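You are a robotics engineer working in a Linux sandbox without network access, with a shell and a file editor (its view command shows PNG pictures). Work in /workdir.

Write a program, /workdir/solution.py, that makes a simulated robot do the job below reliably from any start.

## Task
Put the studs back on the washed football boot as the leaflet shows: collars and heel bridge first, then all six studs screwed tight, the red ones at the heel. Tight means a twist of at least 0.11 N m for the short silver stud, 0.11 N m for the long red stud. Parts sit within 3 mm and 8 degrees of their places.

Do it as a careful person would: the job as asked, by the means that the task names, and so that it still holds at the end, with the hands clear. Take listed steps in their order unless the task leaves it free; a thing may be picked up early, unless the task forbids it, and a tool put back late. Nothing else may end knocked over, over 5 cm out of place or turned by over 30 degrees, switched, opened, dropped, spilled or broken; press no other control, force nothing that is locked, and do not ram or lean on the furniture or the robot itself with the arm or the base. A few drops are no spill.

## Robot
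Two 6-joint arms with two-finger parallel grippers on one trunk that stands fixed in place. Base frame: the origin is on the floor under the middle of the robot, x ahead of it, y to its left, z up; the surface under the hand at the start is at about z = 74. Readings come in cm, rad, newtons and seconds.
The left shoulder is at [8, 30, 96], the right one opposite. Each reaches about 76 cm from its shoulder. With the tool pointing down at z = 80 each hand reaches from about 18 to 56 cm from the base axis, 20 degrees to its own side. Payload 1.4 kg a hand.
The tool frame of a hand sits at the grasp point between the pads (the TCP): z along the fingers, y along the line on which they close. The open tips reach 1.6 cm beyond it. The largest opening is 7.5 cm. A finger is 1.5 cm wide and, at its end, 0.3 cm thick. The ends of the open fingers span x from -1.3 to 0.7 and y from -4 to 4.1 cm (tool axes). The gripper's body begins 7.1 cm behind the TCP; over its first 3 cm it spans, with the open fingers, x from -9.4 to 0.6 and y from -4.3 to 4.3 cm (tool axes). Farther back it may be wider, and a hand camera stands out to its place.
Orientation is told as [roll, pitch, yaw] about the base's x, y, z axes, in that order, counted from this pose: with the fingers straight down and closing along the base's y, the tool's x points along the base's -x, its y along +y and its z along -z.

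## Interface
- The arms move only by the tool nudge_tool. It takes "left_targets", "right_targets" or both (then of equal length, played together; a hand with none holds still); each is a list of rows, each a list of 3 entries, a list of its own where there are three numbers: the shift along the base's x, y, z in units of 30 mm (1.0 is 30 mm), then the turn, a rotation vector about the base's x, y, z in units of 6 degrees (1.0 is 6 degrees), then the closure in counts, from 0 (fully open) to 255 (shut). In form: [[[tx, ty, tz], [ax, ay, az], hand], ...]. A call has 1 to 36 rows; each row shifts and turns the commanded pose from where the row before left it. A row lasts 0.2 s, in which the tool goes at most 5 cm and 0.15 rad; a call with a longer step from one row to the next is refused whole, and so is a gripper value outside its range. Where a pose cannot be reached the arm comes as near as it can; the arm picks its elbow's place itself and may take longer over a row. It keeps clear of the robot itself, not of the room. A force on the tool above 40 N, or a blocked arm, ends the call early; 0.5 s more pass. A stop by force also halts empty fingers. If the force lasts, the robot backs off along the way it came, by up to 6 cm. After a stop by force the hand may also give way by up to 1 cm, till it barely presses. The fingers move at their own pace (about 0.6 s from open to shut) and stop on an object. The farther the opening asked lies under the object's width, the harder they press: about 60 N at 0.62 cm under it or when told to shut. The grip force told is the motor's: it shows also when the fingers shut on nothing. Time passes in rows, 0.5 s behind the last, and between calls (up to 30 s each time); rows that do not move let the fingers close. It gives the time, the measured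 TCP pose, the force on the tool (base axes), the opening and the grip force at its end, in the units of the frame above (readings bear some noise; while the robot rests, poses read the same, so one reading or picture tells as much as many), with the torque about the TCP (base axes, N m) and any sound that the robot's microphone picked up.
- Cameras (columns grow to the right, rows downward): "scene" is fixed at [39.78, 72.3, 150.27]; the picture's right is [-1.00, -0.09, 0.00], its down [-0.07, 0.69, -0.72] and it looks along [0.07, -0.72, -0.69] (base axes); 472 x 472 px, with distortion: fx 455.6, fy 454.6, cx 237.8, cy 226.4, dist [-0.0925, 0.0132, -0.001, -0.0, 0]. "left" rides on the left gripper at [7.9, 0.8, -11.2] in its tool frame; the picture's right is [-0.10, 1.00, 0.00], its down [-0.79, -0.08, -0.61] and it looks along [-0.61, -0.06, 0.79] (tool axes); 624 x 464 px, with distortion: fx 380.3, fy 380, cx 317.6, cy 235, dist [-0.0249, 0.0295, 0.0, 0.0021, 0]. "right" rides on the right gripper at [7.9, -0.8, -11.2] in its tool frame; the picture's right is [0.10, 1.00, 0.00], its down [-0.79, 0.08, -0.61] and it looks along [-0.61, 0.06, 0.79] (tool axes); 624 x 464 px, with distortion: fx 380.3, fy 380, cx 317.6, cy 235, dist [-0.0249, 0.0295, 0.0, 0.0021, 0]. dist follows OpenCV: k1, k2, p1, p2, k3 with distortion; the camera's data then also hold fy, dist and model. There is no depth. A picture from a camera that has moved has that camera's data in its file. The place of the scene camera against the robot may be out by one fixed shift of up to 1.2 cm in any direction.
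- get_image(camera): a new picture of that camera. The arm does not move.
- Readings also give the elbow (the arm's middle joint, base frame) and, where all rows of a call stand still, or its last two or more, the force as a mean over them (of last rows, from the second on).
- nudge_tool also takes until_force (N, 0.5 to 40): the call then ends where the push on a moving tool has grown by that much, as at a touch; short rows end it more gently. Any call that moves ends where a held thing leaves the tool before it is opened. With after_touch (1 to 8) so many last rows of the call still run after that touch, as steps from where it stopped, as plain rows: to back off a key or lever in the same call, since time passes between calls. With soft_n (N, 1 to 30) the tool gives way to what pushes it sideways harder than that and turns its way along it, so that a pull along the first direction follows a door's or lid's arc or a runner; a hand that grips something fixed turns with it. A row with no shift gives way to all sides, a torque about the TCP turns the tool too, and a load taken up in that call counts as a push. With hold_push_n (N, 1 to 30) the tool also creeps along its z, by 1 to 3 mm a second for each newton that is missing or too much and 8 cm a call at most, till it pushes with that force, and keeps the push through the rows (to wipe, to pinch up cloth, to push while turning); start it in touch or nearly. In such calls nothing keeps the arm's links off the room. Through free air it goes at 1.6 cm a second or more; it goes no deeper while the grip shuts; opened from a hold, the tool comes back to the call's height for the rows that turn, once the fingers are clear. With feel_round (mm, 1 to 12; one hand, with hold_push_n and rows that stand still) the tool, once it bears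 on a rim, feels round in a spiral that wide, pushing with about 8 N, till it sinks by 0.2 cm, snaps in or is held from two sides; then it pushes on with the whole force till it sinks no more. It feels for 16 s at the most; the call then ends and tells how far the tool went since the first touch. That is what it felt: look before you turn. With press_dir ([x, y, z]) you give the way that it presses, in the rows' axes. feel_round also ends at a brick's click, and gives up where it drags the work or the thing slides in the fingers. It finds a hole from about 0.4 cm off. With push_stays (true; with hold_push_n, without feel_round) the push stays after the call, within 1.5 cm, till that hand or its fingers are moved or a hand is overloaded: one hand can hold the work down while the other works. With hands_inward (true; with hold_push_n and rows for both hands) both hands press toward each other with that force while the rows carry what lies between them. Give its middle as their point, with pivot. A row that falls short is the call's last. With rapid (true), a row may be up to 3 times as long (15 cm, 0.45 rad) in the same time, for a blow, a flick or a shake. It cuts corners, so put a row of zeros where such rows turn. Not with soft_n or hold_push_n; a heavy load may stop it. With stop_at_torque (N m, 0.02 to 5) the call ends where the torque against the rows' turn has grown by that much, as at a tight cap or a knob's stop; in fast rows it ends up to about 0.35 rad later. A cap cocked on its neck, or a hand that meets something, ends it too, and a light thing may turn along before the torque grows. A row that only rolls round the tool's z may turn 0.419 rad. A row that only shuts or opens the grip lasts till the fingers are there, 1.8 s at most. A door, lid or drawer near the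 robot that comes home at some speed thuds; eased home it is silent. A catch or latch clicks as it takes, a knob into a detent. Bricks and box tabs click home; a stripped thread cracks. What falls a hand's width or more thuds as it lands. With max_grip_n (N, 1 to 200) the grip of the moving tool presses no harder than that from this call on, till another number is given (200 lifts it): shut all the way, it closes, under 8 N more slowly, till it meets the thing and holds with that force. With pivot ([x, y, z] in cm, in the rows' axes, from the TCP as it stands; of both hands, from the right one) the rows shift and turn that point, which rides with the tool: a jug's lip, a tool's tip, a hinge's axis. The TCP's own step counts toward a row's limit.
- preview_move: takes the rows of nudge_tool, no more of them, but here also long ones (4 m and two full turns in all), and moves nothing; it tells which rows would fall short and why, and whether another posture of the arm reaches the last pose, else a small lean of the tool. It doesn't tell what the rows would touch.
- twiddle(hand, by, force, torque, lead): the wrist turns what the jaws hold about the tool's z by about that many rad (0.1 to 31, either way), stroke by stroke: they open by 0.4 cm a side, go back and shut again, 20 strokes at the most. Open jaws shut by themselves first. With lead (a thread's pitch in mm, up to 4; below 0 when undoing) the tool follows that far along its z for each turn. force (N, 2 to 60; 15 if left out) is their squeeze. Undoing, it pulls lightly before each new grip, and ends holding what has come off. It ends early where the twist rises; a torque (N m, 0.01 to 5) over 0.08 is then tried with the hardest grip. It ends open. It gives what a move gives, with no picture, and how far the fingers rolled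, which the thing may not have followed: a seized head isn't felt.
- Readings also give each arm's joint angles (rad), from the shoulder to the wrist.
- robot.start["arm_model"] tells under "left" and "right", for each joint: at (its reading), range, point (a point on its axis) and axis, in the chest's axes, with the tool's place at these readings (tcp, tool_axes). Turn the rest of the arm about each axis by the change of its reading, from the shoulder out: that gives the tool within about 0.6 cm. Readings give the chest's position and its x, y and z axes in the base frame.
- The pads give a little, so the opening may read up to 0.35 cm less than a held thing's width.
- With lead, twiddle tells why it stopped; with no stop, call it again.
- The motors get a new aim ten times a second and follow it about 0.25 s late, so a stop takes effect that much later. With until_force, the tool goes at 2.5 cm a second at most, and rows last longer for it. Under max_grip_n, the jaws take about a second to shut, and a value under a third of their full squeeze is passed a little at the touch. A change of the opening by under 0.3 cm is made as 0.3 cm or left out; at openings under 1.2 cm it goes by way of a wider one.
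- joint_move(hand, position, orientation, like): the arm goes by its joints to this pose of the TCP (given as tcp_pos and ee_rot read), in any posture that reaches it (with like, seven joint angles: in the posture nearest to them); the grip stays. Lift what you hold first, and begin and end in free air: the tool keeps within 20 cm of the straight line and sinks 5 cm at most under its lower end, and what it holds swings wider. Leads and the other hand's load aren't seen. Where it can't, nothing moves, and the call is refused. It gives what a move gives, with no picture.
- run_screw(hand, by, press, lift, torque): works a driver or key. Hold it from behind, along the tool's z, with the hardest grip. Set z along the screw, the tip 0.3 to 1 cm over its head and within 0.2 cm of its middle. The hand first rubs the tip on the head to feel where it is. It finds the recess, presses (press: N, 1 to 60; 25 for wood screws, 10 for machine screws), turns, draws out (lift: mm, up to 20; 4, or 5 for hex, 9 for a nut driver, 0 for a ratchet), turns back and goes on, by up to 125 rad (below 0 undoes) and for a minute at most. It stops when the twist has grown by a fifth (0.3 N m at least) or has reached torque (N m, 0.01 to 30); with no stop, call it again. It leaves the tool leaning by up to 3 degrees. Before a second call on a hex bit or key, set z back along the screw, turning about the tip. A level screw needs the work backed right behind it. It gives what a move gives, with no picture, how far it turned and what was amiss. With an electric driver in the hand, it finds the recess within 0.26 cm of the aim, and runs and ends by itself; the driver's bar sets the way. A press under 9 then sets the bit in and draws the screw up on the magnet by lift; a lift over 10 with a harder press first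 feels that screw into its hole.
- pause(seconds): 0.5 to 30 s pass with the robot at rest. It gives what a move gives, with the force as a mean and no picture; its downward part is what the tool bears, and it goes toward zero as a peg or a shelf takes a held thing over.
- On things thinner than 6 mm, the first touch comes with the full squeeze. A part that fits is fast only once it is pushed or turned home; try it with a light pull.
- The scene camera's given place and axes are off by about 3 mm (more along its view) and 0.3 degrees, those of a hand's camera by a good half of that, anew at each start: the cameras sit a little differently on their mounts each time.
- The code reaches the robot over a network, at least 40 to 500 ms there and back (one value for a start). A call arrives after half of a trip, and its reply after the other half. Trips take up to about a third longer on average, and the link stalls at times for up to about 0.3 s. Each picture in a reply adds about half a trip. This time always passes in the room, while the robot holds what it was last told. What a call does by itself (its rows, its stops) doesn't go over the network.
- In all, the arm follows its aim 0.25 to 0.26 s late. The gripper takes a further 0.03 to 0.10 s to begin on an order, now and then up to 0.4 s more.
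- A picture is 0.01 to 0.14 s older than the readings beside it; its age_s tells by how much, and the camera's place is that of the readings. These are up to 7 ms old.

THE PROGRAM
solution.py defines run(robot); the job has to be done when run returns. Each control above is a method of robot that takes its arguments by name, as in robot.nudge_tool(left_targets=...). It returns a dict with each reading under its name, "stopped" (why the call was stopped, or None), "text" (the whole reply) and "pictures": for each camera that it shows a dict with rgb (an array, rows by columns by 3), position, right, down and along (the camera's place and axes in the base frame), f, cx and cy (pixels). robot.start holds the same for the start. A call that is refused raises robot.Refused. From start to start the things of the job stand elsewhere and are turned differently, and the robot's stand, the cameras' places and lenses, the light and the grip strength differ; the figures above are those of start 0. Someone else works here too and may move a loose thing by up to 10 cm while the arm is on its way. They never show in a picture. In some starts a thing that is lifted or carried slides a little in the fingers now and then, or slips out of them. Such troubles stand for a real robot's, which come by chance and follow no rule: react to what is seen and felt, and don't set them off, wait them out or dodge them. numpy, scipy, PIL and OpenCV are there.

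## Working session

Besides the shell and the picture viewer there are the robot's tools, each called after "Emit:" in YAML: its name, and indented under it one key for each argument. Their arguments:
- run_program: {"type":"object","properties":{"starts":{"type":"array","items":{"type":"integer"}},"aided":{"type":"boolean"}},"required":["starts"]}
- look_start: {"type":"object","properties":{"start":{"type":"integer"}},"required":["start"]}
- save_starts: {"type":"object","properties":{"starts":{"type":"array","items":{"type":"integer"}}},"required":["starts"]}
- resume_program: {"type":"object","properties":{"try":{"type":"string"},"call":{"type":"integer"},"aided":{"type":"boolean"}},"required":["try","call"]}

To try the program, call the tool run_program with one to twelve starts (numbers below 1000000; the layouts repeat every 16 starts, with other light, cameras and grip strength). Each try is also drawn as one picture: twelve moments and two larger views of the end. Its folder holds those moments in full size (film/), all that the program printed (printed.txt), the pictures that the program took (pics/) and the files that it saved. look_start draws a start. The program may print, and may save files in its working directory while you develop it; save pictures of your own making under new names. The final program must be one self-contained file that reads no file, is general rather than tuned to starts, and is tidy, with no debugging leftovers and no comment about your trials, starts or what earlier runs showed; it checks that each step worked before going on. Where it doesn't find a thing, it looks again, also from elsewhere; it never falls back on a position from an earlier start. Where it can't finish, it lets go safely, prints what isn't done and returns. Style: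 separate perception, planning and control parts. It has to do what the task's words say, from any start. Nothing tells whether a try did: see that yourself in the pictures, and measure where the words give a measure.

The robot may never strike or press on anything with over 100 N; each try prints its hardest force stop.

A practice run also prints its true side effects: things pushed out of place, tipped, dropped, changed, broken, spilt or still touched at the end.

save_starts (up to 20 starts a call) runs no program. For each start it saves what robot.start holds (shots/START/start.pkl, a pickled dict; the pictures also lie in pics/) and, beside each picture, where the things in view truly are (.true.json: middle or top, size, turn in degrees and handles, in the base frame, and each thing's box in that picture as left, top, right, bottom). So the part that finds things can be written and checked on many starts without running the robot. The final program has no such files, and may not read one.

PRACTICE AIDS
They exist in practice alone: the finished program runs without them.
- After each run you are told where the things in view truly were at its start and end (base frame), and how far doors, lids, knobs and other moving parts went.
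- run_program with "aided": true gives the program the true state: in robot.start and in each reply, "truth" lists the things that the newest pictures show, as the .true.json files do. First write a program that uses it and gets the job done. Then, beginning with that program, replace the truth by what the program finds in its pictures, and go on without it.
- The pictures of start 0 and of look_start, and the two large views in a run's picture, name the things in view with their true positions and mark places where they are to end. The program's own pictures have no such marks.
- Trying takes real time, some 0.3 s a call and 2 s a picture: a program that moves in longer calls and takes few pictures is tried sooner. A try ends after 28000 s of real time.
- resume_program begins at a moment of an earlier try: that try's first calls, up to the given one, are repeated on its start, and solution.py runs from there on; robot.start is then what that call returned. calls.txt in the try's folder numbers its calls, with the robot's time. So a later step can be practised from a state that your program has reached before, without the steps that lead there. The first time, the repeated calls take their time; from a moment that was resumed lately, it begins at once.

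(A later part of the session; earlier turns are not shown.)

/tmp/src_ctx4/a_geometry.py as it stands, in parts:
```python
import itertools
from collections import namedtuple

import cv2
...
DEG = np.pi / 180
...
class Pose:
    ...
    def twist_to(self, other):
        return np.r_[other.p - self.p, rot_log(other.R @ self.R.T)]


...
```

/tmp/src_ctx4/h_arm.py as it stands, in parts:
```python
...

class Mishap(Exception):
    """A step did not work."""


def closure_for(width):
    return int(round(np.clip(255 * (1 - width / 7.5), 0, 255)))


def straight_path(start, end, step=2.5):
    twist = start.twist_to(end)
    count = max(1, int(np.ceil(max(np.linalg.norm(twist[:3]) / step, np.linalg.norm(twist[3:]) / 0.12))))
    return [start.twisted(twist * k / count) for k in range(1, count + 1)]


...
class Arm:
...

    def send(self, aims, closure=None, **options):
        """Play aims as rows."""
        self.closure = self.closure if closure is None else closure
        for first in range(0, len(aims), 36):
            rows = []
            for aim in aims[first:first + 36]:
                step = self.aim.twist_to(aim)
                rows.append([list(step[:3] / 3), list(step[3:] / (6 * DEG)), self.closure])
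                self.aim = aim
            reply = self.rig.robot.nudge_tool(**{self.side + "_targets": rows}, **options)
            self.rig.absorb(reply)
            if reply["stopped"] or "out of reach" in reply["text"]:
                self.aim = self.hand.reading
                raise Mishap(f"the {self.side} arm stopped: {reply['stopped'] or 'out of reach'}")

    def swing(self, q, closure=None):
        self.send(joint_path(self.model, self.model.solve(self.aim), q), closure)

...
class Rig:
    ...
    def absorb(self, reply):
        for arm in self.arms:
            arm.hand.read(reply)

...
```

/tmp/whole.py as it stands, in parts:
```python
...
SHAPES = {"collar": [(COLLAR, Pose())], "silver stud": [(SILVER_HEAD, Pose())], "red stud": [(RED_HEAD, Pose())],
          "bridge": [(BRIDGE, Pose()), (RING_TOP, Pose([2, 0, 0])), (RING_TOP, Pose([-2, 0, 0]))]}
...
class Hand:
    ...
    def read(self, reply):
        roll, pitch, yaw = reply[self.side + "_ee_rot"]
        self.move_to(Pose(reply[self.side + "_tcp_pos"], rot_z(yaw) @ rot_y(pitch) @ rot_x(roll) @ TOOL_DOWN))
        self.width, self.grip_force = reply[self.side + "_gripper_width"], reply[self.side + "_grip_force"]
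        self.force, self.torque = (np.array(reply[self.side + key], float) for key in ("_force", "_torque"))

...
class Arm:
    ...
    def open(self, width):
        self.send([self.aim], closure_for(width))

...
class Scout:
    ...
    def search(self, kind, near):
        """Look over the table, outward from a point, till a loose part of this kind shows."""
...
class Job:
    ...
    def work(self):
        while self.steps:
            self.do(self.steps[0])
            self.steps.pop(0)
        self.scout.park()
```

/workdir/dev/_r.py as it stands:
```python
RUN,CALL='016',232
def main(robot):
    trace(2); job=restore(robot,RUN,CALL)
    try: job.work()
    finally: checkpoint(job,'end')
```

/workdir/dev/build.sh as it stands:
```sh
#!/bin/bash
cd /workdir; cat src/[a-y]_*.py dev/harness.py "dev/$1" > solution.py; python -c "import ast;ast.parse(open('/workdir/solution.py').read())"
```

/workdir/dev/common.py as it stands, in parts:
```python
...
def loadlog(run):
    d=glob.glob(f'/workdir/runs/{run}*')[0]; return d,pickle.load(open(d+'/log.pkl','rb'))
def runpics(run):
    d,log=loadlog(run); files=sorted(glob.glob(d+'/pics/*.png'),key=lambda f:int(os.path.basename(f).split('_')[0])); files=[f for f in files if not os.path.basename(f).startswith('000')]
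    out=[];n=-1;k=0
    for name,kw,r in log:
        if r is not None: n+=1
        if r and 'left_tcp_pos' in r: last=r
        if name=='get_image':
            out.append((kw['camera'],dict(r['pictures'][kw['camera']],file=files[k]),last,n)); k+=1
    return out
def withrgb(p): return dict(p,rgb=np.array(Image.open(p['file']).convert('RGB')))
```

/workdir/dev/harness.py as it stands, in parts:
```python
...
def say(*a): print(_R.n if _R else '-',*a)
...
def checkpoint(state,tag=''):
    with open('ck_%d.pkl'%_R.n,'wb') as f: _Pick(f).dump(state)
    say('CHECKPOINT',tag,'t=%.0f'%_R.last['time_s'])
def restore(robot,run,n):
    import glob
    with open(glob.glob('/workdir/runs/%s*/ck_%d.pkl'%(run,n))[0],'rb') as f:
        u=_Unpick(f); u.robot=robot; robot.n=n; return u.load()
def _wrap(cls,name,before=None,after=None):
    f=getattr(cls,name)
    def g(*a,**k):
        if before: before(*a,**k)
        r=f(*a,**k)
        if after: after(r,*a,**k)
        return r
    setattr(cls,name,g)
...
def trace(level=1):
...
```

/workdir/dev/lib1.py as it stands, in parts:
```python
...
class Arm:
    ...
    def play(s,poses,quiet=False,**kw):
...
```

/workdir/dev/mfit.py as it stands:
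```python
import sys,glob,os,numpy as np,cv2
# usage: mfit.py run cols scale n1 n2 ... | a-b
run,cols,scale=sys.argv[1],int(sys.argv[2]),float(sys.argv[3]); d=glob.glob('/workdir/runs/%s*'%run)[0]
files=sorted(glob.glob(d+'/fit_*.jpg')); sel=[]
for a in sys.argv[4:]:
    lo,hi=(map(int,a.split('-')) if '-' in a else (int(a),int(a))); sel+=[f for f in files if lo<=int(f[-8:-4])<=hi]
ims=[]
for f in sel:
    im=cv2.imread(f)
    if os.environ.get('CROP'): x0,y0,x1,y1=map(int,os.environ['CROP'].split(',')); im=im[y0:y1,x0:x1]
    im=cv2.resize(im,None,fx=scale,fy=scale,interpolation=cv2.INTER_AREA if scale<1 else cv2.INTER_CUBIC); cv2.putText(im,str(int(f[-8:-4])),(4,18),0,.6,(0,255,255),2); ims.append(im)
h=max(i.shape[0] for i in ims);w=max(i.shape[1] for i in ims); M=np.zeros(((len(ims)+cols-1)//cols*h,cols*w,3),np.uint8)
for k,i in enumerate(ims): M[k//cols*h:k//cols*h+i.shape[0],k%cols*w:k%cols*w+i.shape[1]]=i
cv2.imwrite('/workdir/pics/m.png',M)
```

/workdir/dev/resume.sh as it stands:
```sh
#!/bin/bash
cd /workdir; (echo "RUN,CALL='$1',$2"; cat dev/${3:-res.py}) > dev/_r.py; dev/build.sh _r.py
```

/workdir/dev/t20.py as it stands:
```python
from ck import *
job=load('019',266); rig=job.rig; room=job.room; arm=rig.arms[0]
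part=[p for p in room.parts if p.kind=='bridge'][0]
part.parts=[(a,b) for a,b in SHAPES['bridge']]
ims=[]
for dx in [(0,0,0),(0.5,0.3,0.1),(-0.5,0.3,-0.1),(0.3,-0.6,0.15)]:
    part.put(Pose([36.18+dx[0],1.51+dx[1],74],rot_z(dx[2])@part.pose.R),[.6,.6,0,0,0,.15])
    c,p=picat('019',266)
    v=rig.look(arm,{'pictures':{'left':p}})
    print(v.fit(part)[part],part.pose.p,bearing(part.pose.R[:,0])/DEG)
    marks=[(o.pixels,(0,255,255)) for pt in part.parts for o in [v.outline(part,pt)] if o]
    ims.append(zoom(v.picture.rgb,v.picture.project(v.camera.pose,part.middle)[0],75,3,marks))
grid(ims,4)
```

View /workdir/pics/m.png

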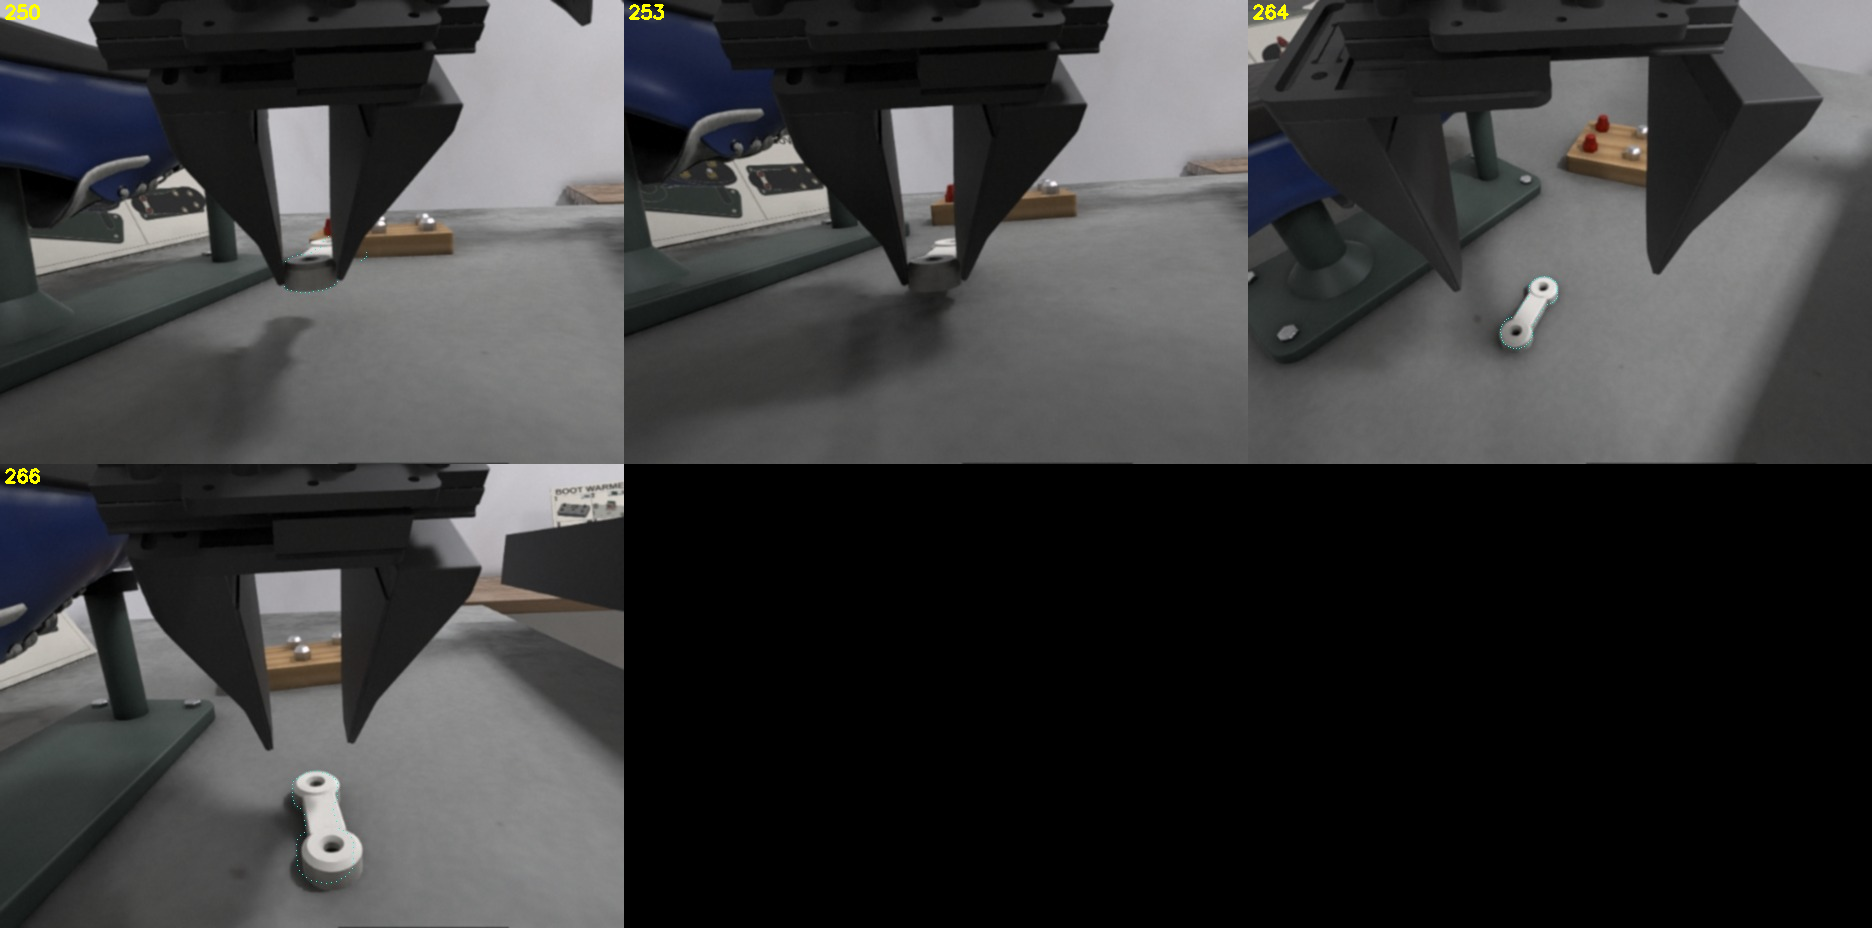

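```bash
cd /workdir/dev; cat > ck.py <<'E'
from common import *
import re
exec(open('/workdir/dev/harness.py').read())
class Dummy: n=0
def load(run,n): return restore(Dummy(),run,n)
def base(run):
    d,log=loadlog(run); return int(re.findall(r'END calls (\d+)',open(d+'/printed.txt').read())[-1])-(sum(r is not None for _,_,r in log)-1)
def picat(run,n):
    b=base(run)
    for c,p,l,k in runpics(run):
        if k+b==n: return c,withrgb(p)
E
python t20.py
```

```text
[] [36.18  1.51 74.  ] 103.50916933357188
[] [36.68  1.81 74.  ] 109.2387472848801
[] [35.68  1.81 74.  ] 103.50916933357188
[] [36.48  0.91 74.  ] 112.10353626053423
```

View /workdir/pics/m.png

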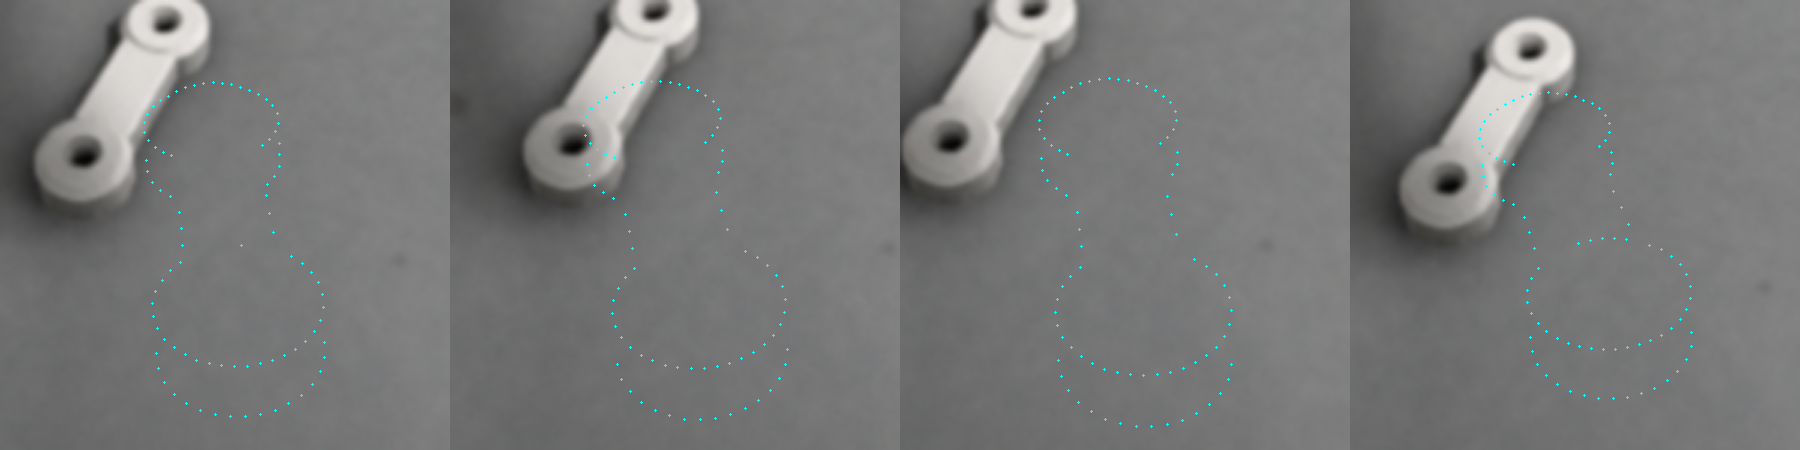

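```bash
cd /workdir; ls runs/019_start4/pics | grep png; tail -5 runs/019_start4/calls.txt; ls runs/016_start4/pics | grep png | head -8;  head -20 runs/016_start4/calls.txt
```

```text
272_left.png
276_left.png
278_left.png
282_left.png
291_left.png
295_left.png
306_left.png
308_left.png
262 359.6 s nudge_tool
263 361.8 s nudge_tool
264 362.1 s get_image
265 364.6 s nudge_tool
266 365.0 s get_image
000_left.png
000_right.png
000_scene.png
006_scene.png
009_right.png
011_right.png
014_right.png
018_left.png
1 2.5 s nudge_tool
2 5.6 s nudge_tool
3 7.3 s nudge_tool
4 10.4 s nudge_tool
5 10.8 s get_image
6 17.0 s nudge_tool
7 17.4 s get_image
8 20.1 s nudge_tool
9 20.5 s get_image
10 24.5 s nudge_tool
11 24.9 s get_image
12 30.4 s nudge_tool
13 35.3 s nudge_tool
14 35.7 s get_image
15 38.7 s nudge_tool
16 39.1 s get_image
17 43.0 s nudge_tool
18 43.5 s get_image
19 47.5 s nudge_tool
20 48.8 s nudge_tool
```

```bash
cd /workdir/dev; python - <<'E'
s=open('common.py').read()
s=s.replace("    out=[];n=-1;k=0\n","    files=files[len(files)-sum(name=='get_image' for name,_,_ in log):]\n    out=[];n=-1;k=0\n")
open('common.py','w').write(s)
E
python t20.py
```

```text
[np.float64(0.41379310344827586), np.float64(0.7037037037037037)] [35.82  1.31 74.  ] 105.98896199385426
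[np.float64(0.8214285714285714), np.float64(0.4444444444444444)] [35.88  1.71 74.  ] 105.89179824139924
[np.float64(0.9642857142857143), np.float64(0.4444444444444444), np.float64(0.36666666666666664)] [35.87  1.77 74.  ] 105.81340533225325
[np.float64(0.5555555555555556), np.float64(1.0), np.float64(0.4)] [35.94  1.73 74.  ] 105.94002866152793
```

View /workdir/pics/m.png

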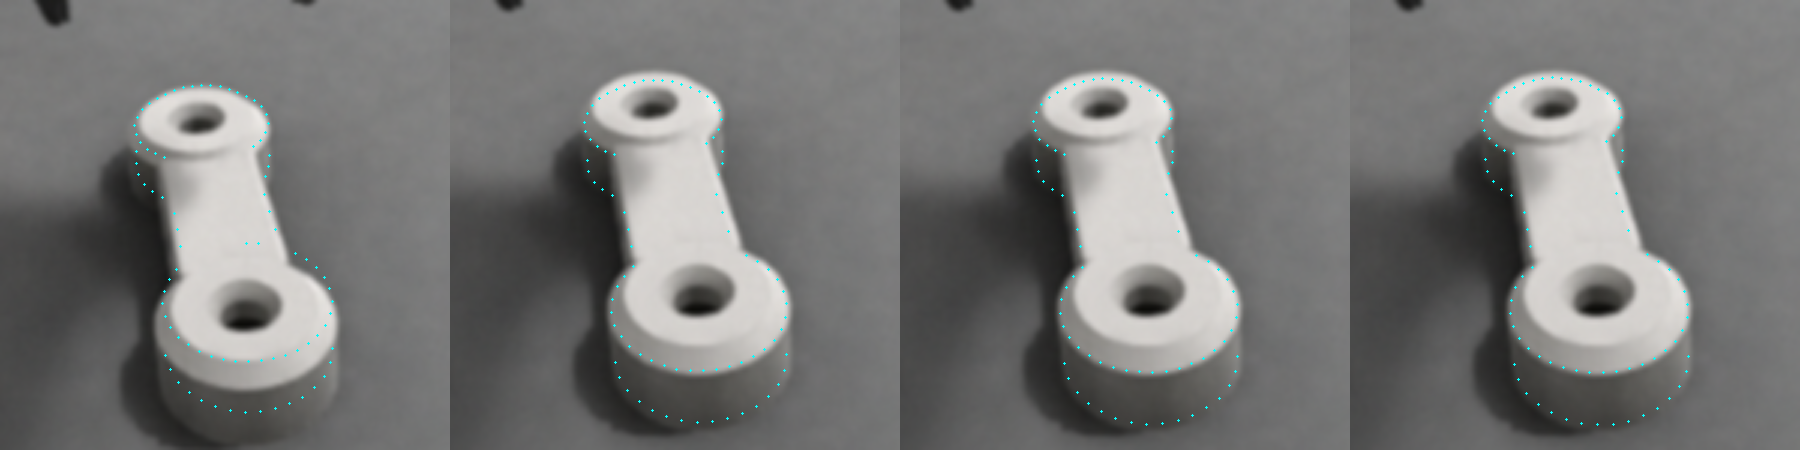

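```bash
cd /workdir; cat > dev/res.py <<'E'
def main(robot):
    trace(2); job=restore(robot,RUN,CALL)
    for p in job.room.parts: p.parts=[(a,b) for a,b in SHAPES[p.kind]]
    try: job.work()
    finally: checkpoint(job,'end')
E
dev/resume.sh 016 232
```

```text
(no output)
```

Emit:
resume_program:
  try: "016_start4"
  call: 232
  aided: true

```text
start 4: the program ran to its end; ended at 482 s after 110 calls; force stops 0; side effects: stud tip0 is still touched; picture: runs/020_start4/film.png
truly, at the start (base frame, cm): yellow stud collar middle [47.4, 27.5, 74.5], turned -7.0 degrees; yellow stud collar middle [47.4, 41.1, 74.5], turned 165.0 degrees; yellow stud collar middle [51.7, 31.7, 74.5], turned -17.0 degrees; white heel bridge middle [65.3, 30.9, 74.5], turned 5.0 degrees; short silver stud middle [35.9, -18.5, 76.0], turned -71.0 degrees; short silver stud middle [37.4, -22.9, 76.0], turned -54.0 degrees; short silver stud middle [40.2, -17.1, 76.0], turned -37.0 degrees; short silver stud middle [41.7, -21.4, 76.0], turned -20.0 degrees; long red stud middle [44.4, -15.6, 76.3], turned -3.0 degrees; long red stud middle [45.9, -19.9, 76.3], turned 14.0 degrees; stud block middle [40.9, -19.2, 75.0], turned -71.0 degrees; leaflet middle [77.8, -7.2, 87.3], turned -86.0 degrees
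truly, at the end (base frame, cm): yellow stud collar middle [52.9, -1.1, 89.8], turned -32.0 degrees; yellow stud collar middle [52.5, -7.0, 89.8], turned 115.0 degrees; yellow stud collar middle [46.7, -1.0, 89.8], turned 45.0 degrees; yellow stud collar middle [48.0, -7.0, 89.8], turned -51.0 degrees; white heel bridge middle [50.0, 11.9, 89.8], turned 90.0 degrees; short silver stud middle [52.4, -7.0, 90.8], turned 146.0 degrees; short silver stud middle [37.4, -22.9, 76.0], turned -54.0 degrees; short silver stud middle [40.1, -17.1, 76.0], turned -37.0 degrees; short silver stud middle [41.6, -21.4, 76.0], turned -20.0 degrees; long red stud middle [44.4, -15.6, 76.3], turned -3.0 degrees; long red stud middle [45.9, -19.9, 76.3], turned 14.0 degrees; stud block middle [40.9, -19.2, 75.0], turned -71.0 degrees; leaflet middle [77.8, -7.2, 87.3], turned -86.0 degrees
=4) t=401
291 choose 0.99 right silver stud [ 35.96 -19.07  76.  ] grip [-0.45  0.    1.89] y0 t33 to [52.18 -7.24 91.1 ]
291  route l 1 [ 17.47  46.38 100.  ] y55 t4
292  route r 1 [ 35.69 -20.46  89.29] y16 t10
294  fit wo1.00
294  fit wo1.00
294 choose 0.99 right silver stud [ 35.84 -18.77  76.  ] grip [-0.45  0.    1.89] y0 t33 to [52.13 -7.1  91.06]
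294  route r 1 [ 35.42 -18.92  81.39] y19 t33
296  fit wo1.00 | re0.84
299  fit wo1.00 | re0.88
303  shut r p [ 35.19 -18.72  77.86] lag [-0.13  0.02 -0.05] F [-0.4  0.   0.4] w 1.47
304 took 1.47 [-0.08  0.    0.02]
304  route r 2 [51.59 -7.34 96.5 ] y30 t33
307  fit br1.00 br0.93 | co1.00 | co1.00 | co0.92 | co0.94
311  fit br1.00 br0.90 | co1.00 | co0.94 | co0.92 | co1.00
319 lowered [ 0.09  0.07 -0.22] r p [51.56 -7.25 92.69] lag [0.05 0.36 0.78] F [1.5 1.4 3.3] w 1.46
325 started ([52.4, -7.0, 90.8], -113.0, 0)
325 sweep left 0.82 [ 52.    13.59 -91.41]
325 sweep right 0.94 [ 33.    86.48 -33.52]
325  route r 1 [51.6  -6.86 95.98] y-34 t33
327  fit co1.00 | co1.00 | co1.00
329  fit br1.00 br0.95 | co1.00 | co1.00 | co1.00 | co1.00
333  fit br0.95 br1.00 | co1.00 | co1.00 | co1.00 | co1.00
336  shut r p [51.89 -7.54 92.97] lag [-0.25 -0.06  0.07] F [2.9 0.3 1.3] w 1.44
342 MISHAP the right arm stopped: stopped in row 1 (right hand): the held thing left the tool; the commanded pose is now the measured one
342 CHECKPOINT end t=481
Traceback (most recent call last):
  File "solution.py", line 1668, in run
    try: main(robot)
         ~~~~^^^^^^^
  File "solution.py", line 1731, in main
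    try: job.work()
         ~~~~~~~~^^
  File "solution.py", line 1638, in work
    self.do(self.steps[0])
    ~~~~~~~^^^^^^^^^^^^^^^
  File "solution.py", line 1696, in g
    r=f(*a,**k)
  File "solution.py", line 1631, in do
    self.fitter.tighten(part, socket)
    ~~~~~~~~~~~~~~~~~~~^^^^^^^^^^^^^^
  File "solution.py", line 1696, in g
    r=f(*a,**k)
  File "solution.py", line 1557, in tighten
    seated = arm.shut(SCREW_FORCE)
  File "solution.py", line 1696, in g
    r=f(*a,**k)
  File "solution.py", line 1224, in shut
    self.send([self.aim], 255, max_grip_n=force)
    ~~~~~~~~~^^^^^^^^^^^^^^^^^^^^^^^^^^^^^^^^^^^
  File "solution.py", line 1212, in send
    raise Mishap(f"the {self.side} arm stopped: {reply['stopped'] or 'out of reach'}")
<run_path>.Mishap: the right arm stopped: stopped in row 1 (right hand): the held thing left the tool; the commanded pose is now the measured one
END calls 342 time 481.3 cpu 10
```

```bash
cd /workdir; head -42 runs/020_start4/printed.txt; cat dev/steps.py; python dev/steps.py 020 96-110; python dev/mfit.py 020 4 0.75 264-333
```

```text
232 CHECKPOINT Step(kind='bridge', socket=None) t=314
232 choose 0.64 left bridge [64.76 30.61 74.  ] grip [-0.   -0.45  1.89] y90 t33 to [34.64 14.6  74.  ]
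232  route l 3 [57.42 29.77 86.15] y1 t20
236  fit br1.00 br1.00 br0.92
236 choose 0.60 left bridge [64.42 30.7  74.  ] grip [-2.66 -0.38  1.78] y30 t45 to [34.63  2.62 74.  ]
236  route l 1 [63.81 33.32 79.28] y-55 t45
238  fit br1.00 br0.80 br0.68
243  fit br0.93 br0.69
245  shut l p [63.9  33.37 75.83] lag [0.15 0.17 0.32] F [1.6 1.4 0.1] w 1.99
246 took 1.99 [0.05 0.   0.03]
246  route l 3 [34.02  5.23 79.13] y-55 t45
250  fit 
250  agree 0.03
250  fit br0.61
254  fit 
254  agree 0.68
258 lowered [ 0.31 -0.03  0.65] l p [34.42  4.84 76.15] lag [ 0.32 -0.46  0.75] F [-0.8 -0.8  3.5] w 1.98
261 choose 0.93 left bridge [34.81  2.28 74.  ] grip [-0.65  0.    1.89] y0 t33 to [49.57 11.65 89.7 ]
261  route l 1 [30.53  5.33 87.24] y-44 t10
263  fit br0.61 br1.00 br0.50
263 choose 0.94 left bridge [35.7   1.73 74.  ] grip [-0.65  0.    1.89] y0 t33 to [49.61 11.6  89.69]
263  route l 1 [35.58  2.37 79.39] y-79 t33
265  fit br1.00 br1.00 br0.52
268  fit br0.88 br0.56
270  shut l p [35.41  2.48 75.82] lag [-0.04  0.02  0.3 ] F [0.6 1.3 1.4] w 1.29
271 took 1.29 [-0.06  0.   -0.04]
271  route l 2 [48.97 11.59 94.94] y0 t33
274  fit br1.00 | co1.00
274  agree 0.39
277  fit co1.00
277  agree 0.47
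285 lowered [ 0.17  0.03 -0.12] l p [49.14 11.57 91.32] lag [ 0.28 -0.19  0.75] F [ 0.7 -1.4  3.1] w 1.29
288  route l 2 [47.3  14.44 96.15] y-63 t30
291  fit br0.59 br1.00 br0.97 | co1.00 | co1.00 | co1.00 | co1.00
291 seated [49.63 11.55 89.6 ] ([50.0, 11.9, 89.8], 90.0, 0)
291 CHECKPOINT Step(kind='silver stud', socket=4) t=401
291 choose 0.99 right silver stud [ 35.96 -19.07  76.  ] grip [-0.45  0.    1.89] y0 t33 to [52.18 -7.24 91.1 ]
291  route l 1 [ 17.47  46.38 100.  ] y55 t4
292  route r 1 [ 35.69 -20.46  89.29] y16 t10
294  fit wo1.00
294  fit wo1.00
294 choose 0.99 right silver stud [ 35.84 -18.77  76.  ] grip [-0.45  0.    1.89] y0 t33 to [52.13 -7.1  91.06]
from common import *
d,log=loadlog(sys.argv[1]); lo,hi=map(int,sys.argv[2].split('-')); aim={s:reading_pose(log[0][2],s) for s in SIDES}; prev=dict(aim)
for n,(name,kw,r) in enumerate(log):
    if name!='nudge_tool':
        if lo<=n<=hi: print(n,name,[(t['name'].split()[-1],t['centre'],t['yaw'],t['tilt']) for t in (r or {}).get('truth') or [] if len(sys.argv)>3 and sys.argv[3] in t['name'] and t['centre'][2]>80])
        continue
    s='left' if 'left_targets' in kw else 'right'; a0=aim[s]
    for row in kw[s+'_targets']: aim[s]=aim[s].twisted(np.r_[np.array(row[0])*3,np.array(row[1])*6*DEG])
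    p=reading_pose(r,s); Z=rot_z(-(bearing(p.R[:,1])-np.pi/2))
    if lo<=n<=hi: print(n,s[0],len(kw[s+'_targets']),'cmd',Z@(aim[s].p-a0.p),'moved',Z@(p.p-prev[s].p),'lag',Z@(p.p-aim[s].p),'rotlag',np.round(Z@aim[s].twist_to(p)[3:]/DEG,1),'F',np.round(Z@np.array(r[s+'_force']),1),'w',r[s+'_gripper_width'],r['stopped'] or '')
    prev[s]=p
    if r['stopped']: aim[s]=p
96 r 16 cmd [-0.85 -0.47 -0.25] moved [-0.73 -0.49 -0.34] lag [-0.17  0.07  0.37] rotlag [-0.   0.1 -0.1] F [-3.6 10.5 -3. ] w 2.86 
97 get_image []
98 r 3 cmd [-0.07 -0.12 -3.02] moved [-0.01 -0.   -3.46] lag [-0.1   0.2  -0.07] rotlag [ 0.3  0.5 -0.2] F [ 1.2 -2.3  1.9] w 2.86 
99 r 1 cmd [-0.15 -0.16  0.43] moved [-0.12 -0.17  0.8 ] lag [-0.07  0.19  0.3 ] rotlag [-0.1  0.6 -0.3] F [ 0.4  1.9 -1. ] w 2.86 
100 r 1 cmd [-0.02  0.01 -0.25] moved [-0.05 -0.02 -0.2 ] lag [-0.1   0.16  0.35] rotlag [0.2 0.4 0.1] F [-0.5  3.1 -0.9] w 2.86 
101 get_image []
102 r 1 cmd [ 0.34  0.18 -0.77] moved [ 0.14  0.24 -1.32] lag [-0.31  0.22 -0.19] rotlag [ 0.6  0.5 -0.2] F [ 1.4 -3.3  1.5] w 2.86 
103 r 1 cmd [ 0.11 -0.07  0.54] moved [ 0.16 -0.1   0.68] lag [-0.26  0.19 -0.05] rotlag [ 0.3  0.2 -0.2] F [-3.8  9.  -3.2] w 2.86 
104 r 1 cmd [0. 0. 0.] moved [-0.03  0.08  0.35] lag [-0.3   0.26  0.3 ] rotlag [ 0.4  0.1 -0.3] F [ 0.5 -2.9  1.3] w 1.44 
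105 r 16 cmd [-0.76  0.27 -0.33] moved [-0.73  0.46  0.18] lag [-0.04 -0.2   0.81] rotlag [0.6 0.2 0.5] F [-0.6 -2.9 -0.5] w 1.29 
106 r 1 cmd [0. 0. 0.] moved [ 0.05  0.08 -0.04] lag [ 0.   -0.12  0.77] rotlag [ 0.7 -0.1  0.2] F [-0.3 -1.6  0.2] w 2.89 
107 r 16 cmd [-0.8  -0.39  0.13] moved [-0.85 -0.37 -0.3 ] lag [-0.16  0.08  0.34] rotlag [ 0.1 -0.   0.1] F [-3.2 10.2 -1.8] w 2.89 
108 r 1 cmd [-0.19 -0.12 -0.31] moved [-0.12 -0.19 -0.03] lag [-0.09  0.02  0.62] rotlag [-0.  -0.2  0.1] F [ 0.2 -0.1  0.4] w 2.89 
109 r 1 cmd [-0.07  0.06 -0.28] moved [-0.05  0.06 -0.29] lag [-0.07  0.01  0.62] rotlag [0.  0.1 0.2] F [-0.8  1.   0.6] w 2.89 
110 r 1 cmd [0. 0. 0.] moved [ 0.05  0.16 -0.01] lag [-0.02  0.17  0.61] rotlag [ 0.2 -0.2 -0.2] F [ 1.  -2.8  0.1] w 1.27 stopped in row 1 (right hand): the held thing left the tool; the commanded pose is now the measured one
```

View /workdir/pics/m.png

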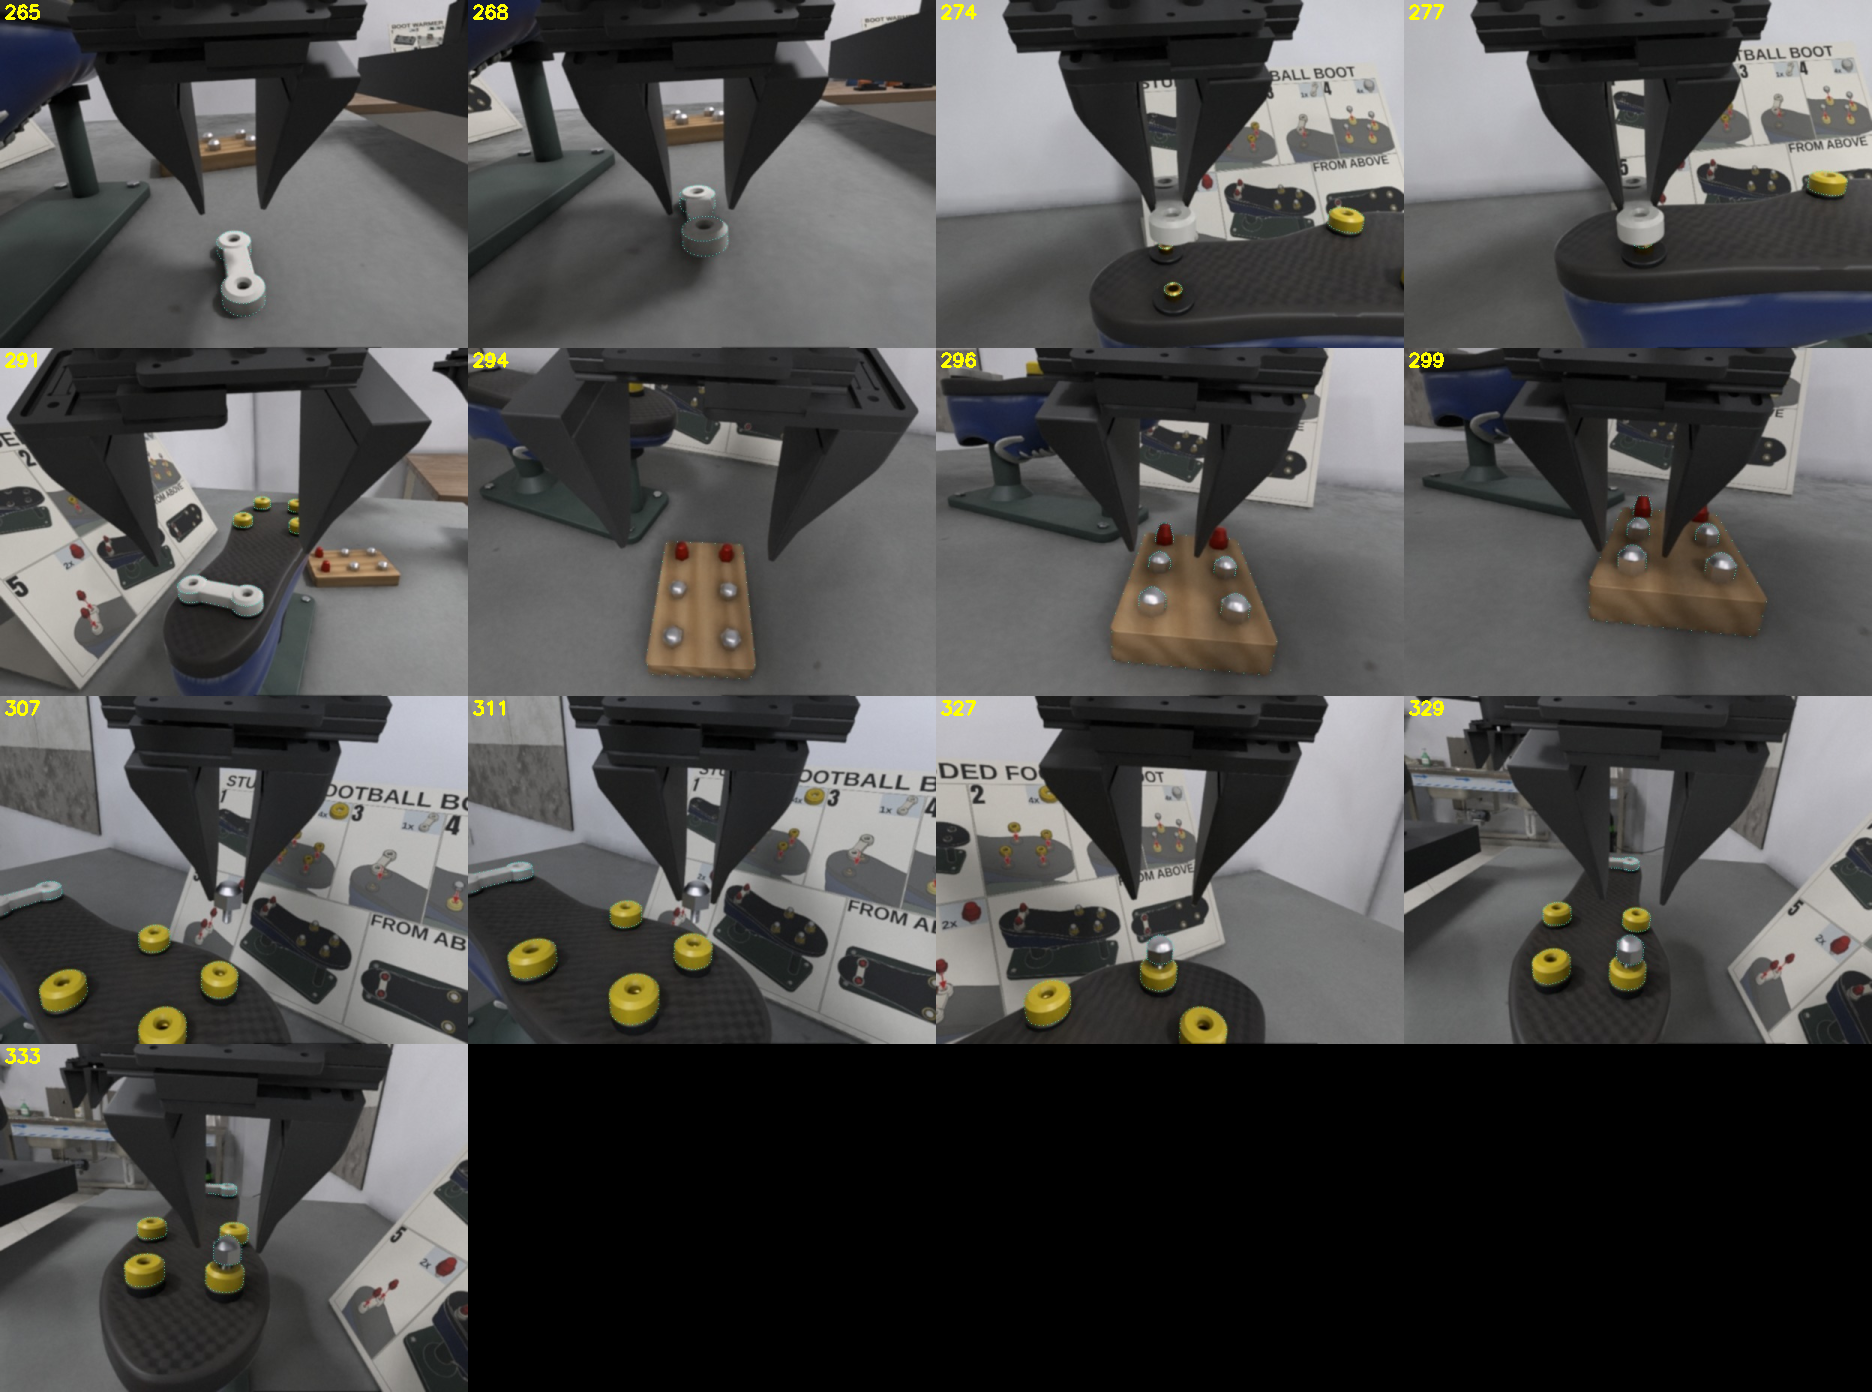

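```bash
cd /workdir; python - <<'E'
p='src/h_arm.py'; s=open(p).read()
a=s.index('    def send(self'); b=s.index('    def swing(')
s=s[:a]+'''    def play(self, aims, **options):
        """One call with aims as rows; gives why it stopped, if it did."""
        rows = []
        for aim in aims:
            step = self.aim.twist_to(aim)
            rows.append([list(step[:3] / 3), list(step[3:] / (6 * DEG)), self.closure])
            self.aim = aim
        reply = self.rig.robot.nudge_tool(**{self.side + "_targets": rows}, **options)
        self.rig.absorb(reply)
        stop = reply["stopped"] or ("out of reach" if "out of reach" in reply["text"] else None)
        if stop:
            self.aim = self.hand.reading
        return stop

    def send(self, aims, closure=None, **options):
        """Go through aims; where a held thing only shifts in the fingers, grip it again and go on."""
        self.closure = self.closure if closure is None else closure
        shifts = 0
        while aims:
            stop = self.play(aims[:36], **options)
            if stop and "left the tool" in stop and shifts < 5:
                row = int(re.search(r"\\d+", stop)[0]) if "row" in stop else len(aims[:36])
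                self.play([self.aim])
                aims, shifts = straight_path(self.aim, aims[row - 1]) + aims[row:], shifts + 1
            elif stop:
                raise Mishap(f"the {self.side} arm stopped: {stop}")
            else:
                aims = aims[36:]
            if self.closure == SHUT and not self.holding:
                raise Mishap(f"the {self.side} hand is empty")

    @property
    def holding(self):
        return self.closure == SHUT and self.hand.width > 0.25

'''+s[b:]
s=s.replace('''class Mishap(Exception):''','''SHUT = 255


class Mishap(Exception):''')
s=s.replace("self.send([self.aim], 255, max","self.send([self.aim], SHUT, max").replace("np.clip(255 * (1 - width / 7.5), 0, 255)","np.clip(SHUT * (1 - width / 7.5), 0, SHUT)")
open(p,'w').write(s)
p='src/a_geometry.py'; s=open(p).read()
s=s.replace("import itertools\n","import itertools\nimport re\n"); open(p,'w').write(s)
E
cat > dev/res.py <<'E'
def main(robot):
    trace(2); job=restore(robot,RUN,CALL)
    _wrap(Fitter,'arc',after=lambda r,f,arm,socket,tilt,yaws,h,*a:arm.closure==255 and say('  arc w',arm.hand.width,'lag %.2f'%arm.lag,arm.hand.torque))
    try: job.work()
    finally: checkpoint(job,'end')
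E
dev/resume.sh 020 291
```

```text
(no output)
```

Emit:
resume_program:
  try: "020_start4"
  call: 291
  aided: true

```text
start 4: the program ran to its end; ended at 832 s after 225 calls; force stops 0; side effects: stud tip0 is still touched; picture: runs/021_start4/film.png
truly, at the start (base frame, cm): yellow stud collar middle [47.4, 27.5, 74.5], turned -7.0 degrees; yellow stud collar middle [47.4, 41.1, 74.5], turned 165.0 degrees; yellow stud collar middle [51.7, 31.7, 74.5], turned -17.0 degrees; white heel bridge middle [65.3, 30.9, 74.5], turned 5.0 degrees; short silver stud middle [35.9, -18.5, 76.0], turned -71.0 degrees; short silver stud middle [37.4, -22.9, 76.0], turned -54.0 degrees; short silver stud middle [40.2, -17.1, 76.0], turned -37.0 degrees; short silver stud middle [41.7, -21.4, 76.0], turned -20.0 degrees; long red stud middle [44.4, -15.6, 76.3], turned -3.0 degrees; long red stud middle [45.9, -19.9, 76.3], turned 14.0 degrees; stud block middle [40.9, -19.2, 75.0], turned -71.0 degrees; leaflet middle [77.8, -7.2, 87.3], turned -86.0 degrees
truly, at the end (base frame, cm): yellow stud collar middle [52.9, -1.1, 89.8], turned -32.0 degrees; yellow stud collar middle [52.4, -7.0, 89.8], turned 11.0 degrees; yellow stud collar middle [46.7, -1.0, 89.8], turned 45.0 degrees; yellow stud collar middle [48.0, -7.0, 89.8], turned -51.0 degrees; white heel bridge middle [50.0, 11.9, 89.8], turned 90.0 degrees; short silver stud middle [52.4, -7.0, 90.3], turned -132.0 degrees; short silver stud middle [37.4, -22.9, 76.0], turned -54.0 degrees; short silver stud middle [40.1, -17.1, 76.0], turned -37.0 degrees; short silver stud middle [41.6, -21.4, 76.0], turned -20.0 degrees; long red stud middle [44.3, -15.6, 76.3], turned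 -3.0 degrees; long red stud middle [45.8, -19.9, 76.3], turned 14.0 degrees; stud block middle [40.8, -19.3, 75.0], turned -71.0 degrees; leaflet middle [77.8, -7.2, 87.3], turned -86.0 degrees
shut r p [51.89 -7.66 92.52] lag [-0.07  0.15  0.34] F [1.9 1.5 3. ] w 1.4
470   arc w 1.47 lag 0.05 [0.   0.16 0.17]
471   arc w 1.33 lag 0.00 [ 0.07  0.05 -0.05]
472   arc w 1.36 lag -0.08 [-0.14 -0.12  0.21]
473   arc w 1.46 lag -0.02 [ 0.06 -0.03  0.18]
474   arc w 1.36 lag -0.01 [ 0.03 -0.06  0.08]
475   arc w 1.36 lag 0.06 [0.02 0.09 0.25]
478  fit br1.00 br1.00 | co1.00 | co0.97 | co1.00 | co1.00
484  shut r p [51.87 -7.65 92.34] lag [ 0.02 -0.05 -0.26] F [-7.5 -1.6 -0.2] w 1.39
485   arc w 1.47 lag -0.11 [-0.01  0.05  0.2 ]
486   arc w 1.36 lag -0.19 [0.04 0.   0.04]
487   arc w 1.36 lag -0.21 [-0.14 -0.08  0.25]
488   arc w 1.47 lag -0.19 [ 0.02 -0.07  0.16]
489   arc w 1.36 lag -0.16 [ 0.1  -0.03  0.05]
490   arc w 1.35 lag -0.10 [0.02 0.02 0.21]
494  shut r p [51.89 -7.58 92.3 ] lag [0.1  0.12 0.15] F [10.7  4.5  2.9] w 1.38
495   arc w 1.38 lag -0.22 [-0.13 -0.11  0.23]
496   arc w 1.38 lag -0.27 [-0.11 -0.04  0.23]
497   arc w 1.44 lag -0.20 [-0.18  0.06  0.25]
498   arc w 1.44 lag -0.22 [ 0.08 -0.02  0.08]
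499   arc w 1.29 lag -0.21 [-0.01  0.05  0.16]
500   arc w 1.43 lag -0.15 [0.09 0.   0.24]
504  shut r p [51.85 -7.55 92.33] lag [-0.02  0.24  0.06] F [2.5 1.3 1.5] w 1.46
505   arc w 1.44 lag -0.17 [0.   0.14 0.13]
506   arc w 1.29 lag -0.20 [-0.01  0.    0.14]
507   arc w 1.44 lag -0.21 [-0.04 -0.05  0.21]
508   arc w 1.44 lag -0.22 [ 0.09 -0.05  0.12]
509   arc w 1.29 lag -0.15 [-0.09  0.04  0.14]
510   arc w 1.44 lag -0.13 [0.06 0.03 0.21]
516 MISHAP the right hand is empty
516 CHECKPOINT end t=832
Traceback (most recent call last):
  File "solution.py", line 1692, in run
    try: main(robot)
         ~~~~^^^^^^^
  File "solution.py", line 1755, in main
    try: job.work()
         ~~~~~~~~^^
  File "solution.py", line 1662, in work
    self.do(self.steps[0])
    ~~~~~~~^^^^^^^^^^^^^^^
  File "solution.py", line 1720, in g
    r=f(*a,**k)
  File "solution.py", line 1655, in do
    self.fitter.tighten(part, socket)
    ~~~~~~~~~~~~~~~~~~~^^^^^^^^^^^^^^
  File "solution.py", line 1720, in g
    r=f(*a,**k)
  File "solution.py", line 1581, in tighten
    seated = arm.shut(SCREW_FORCE)
  File "solution.py", line 1720, in g
    r=f(*a,**k)
  File "solution.py", line 1248, in shut
    self.send([self.aim], SHUT, max_grip_n=force)
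    ~~~~~~~~~^^^^^^^^^^^^^^^^^^^^^^^^^^^^^^^^^^^^
  File "solution.py", line 1232, in send
    raise Mishap(f"the {self.side} hand is empty")
<run_path>.Mishap: the right hand is empty
END calls 516 time 832.0 cpu 5
```

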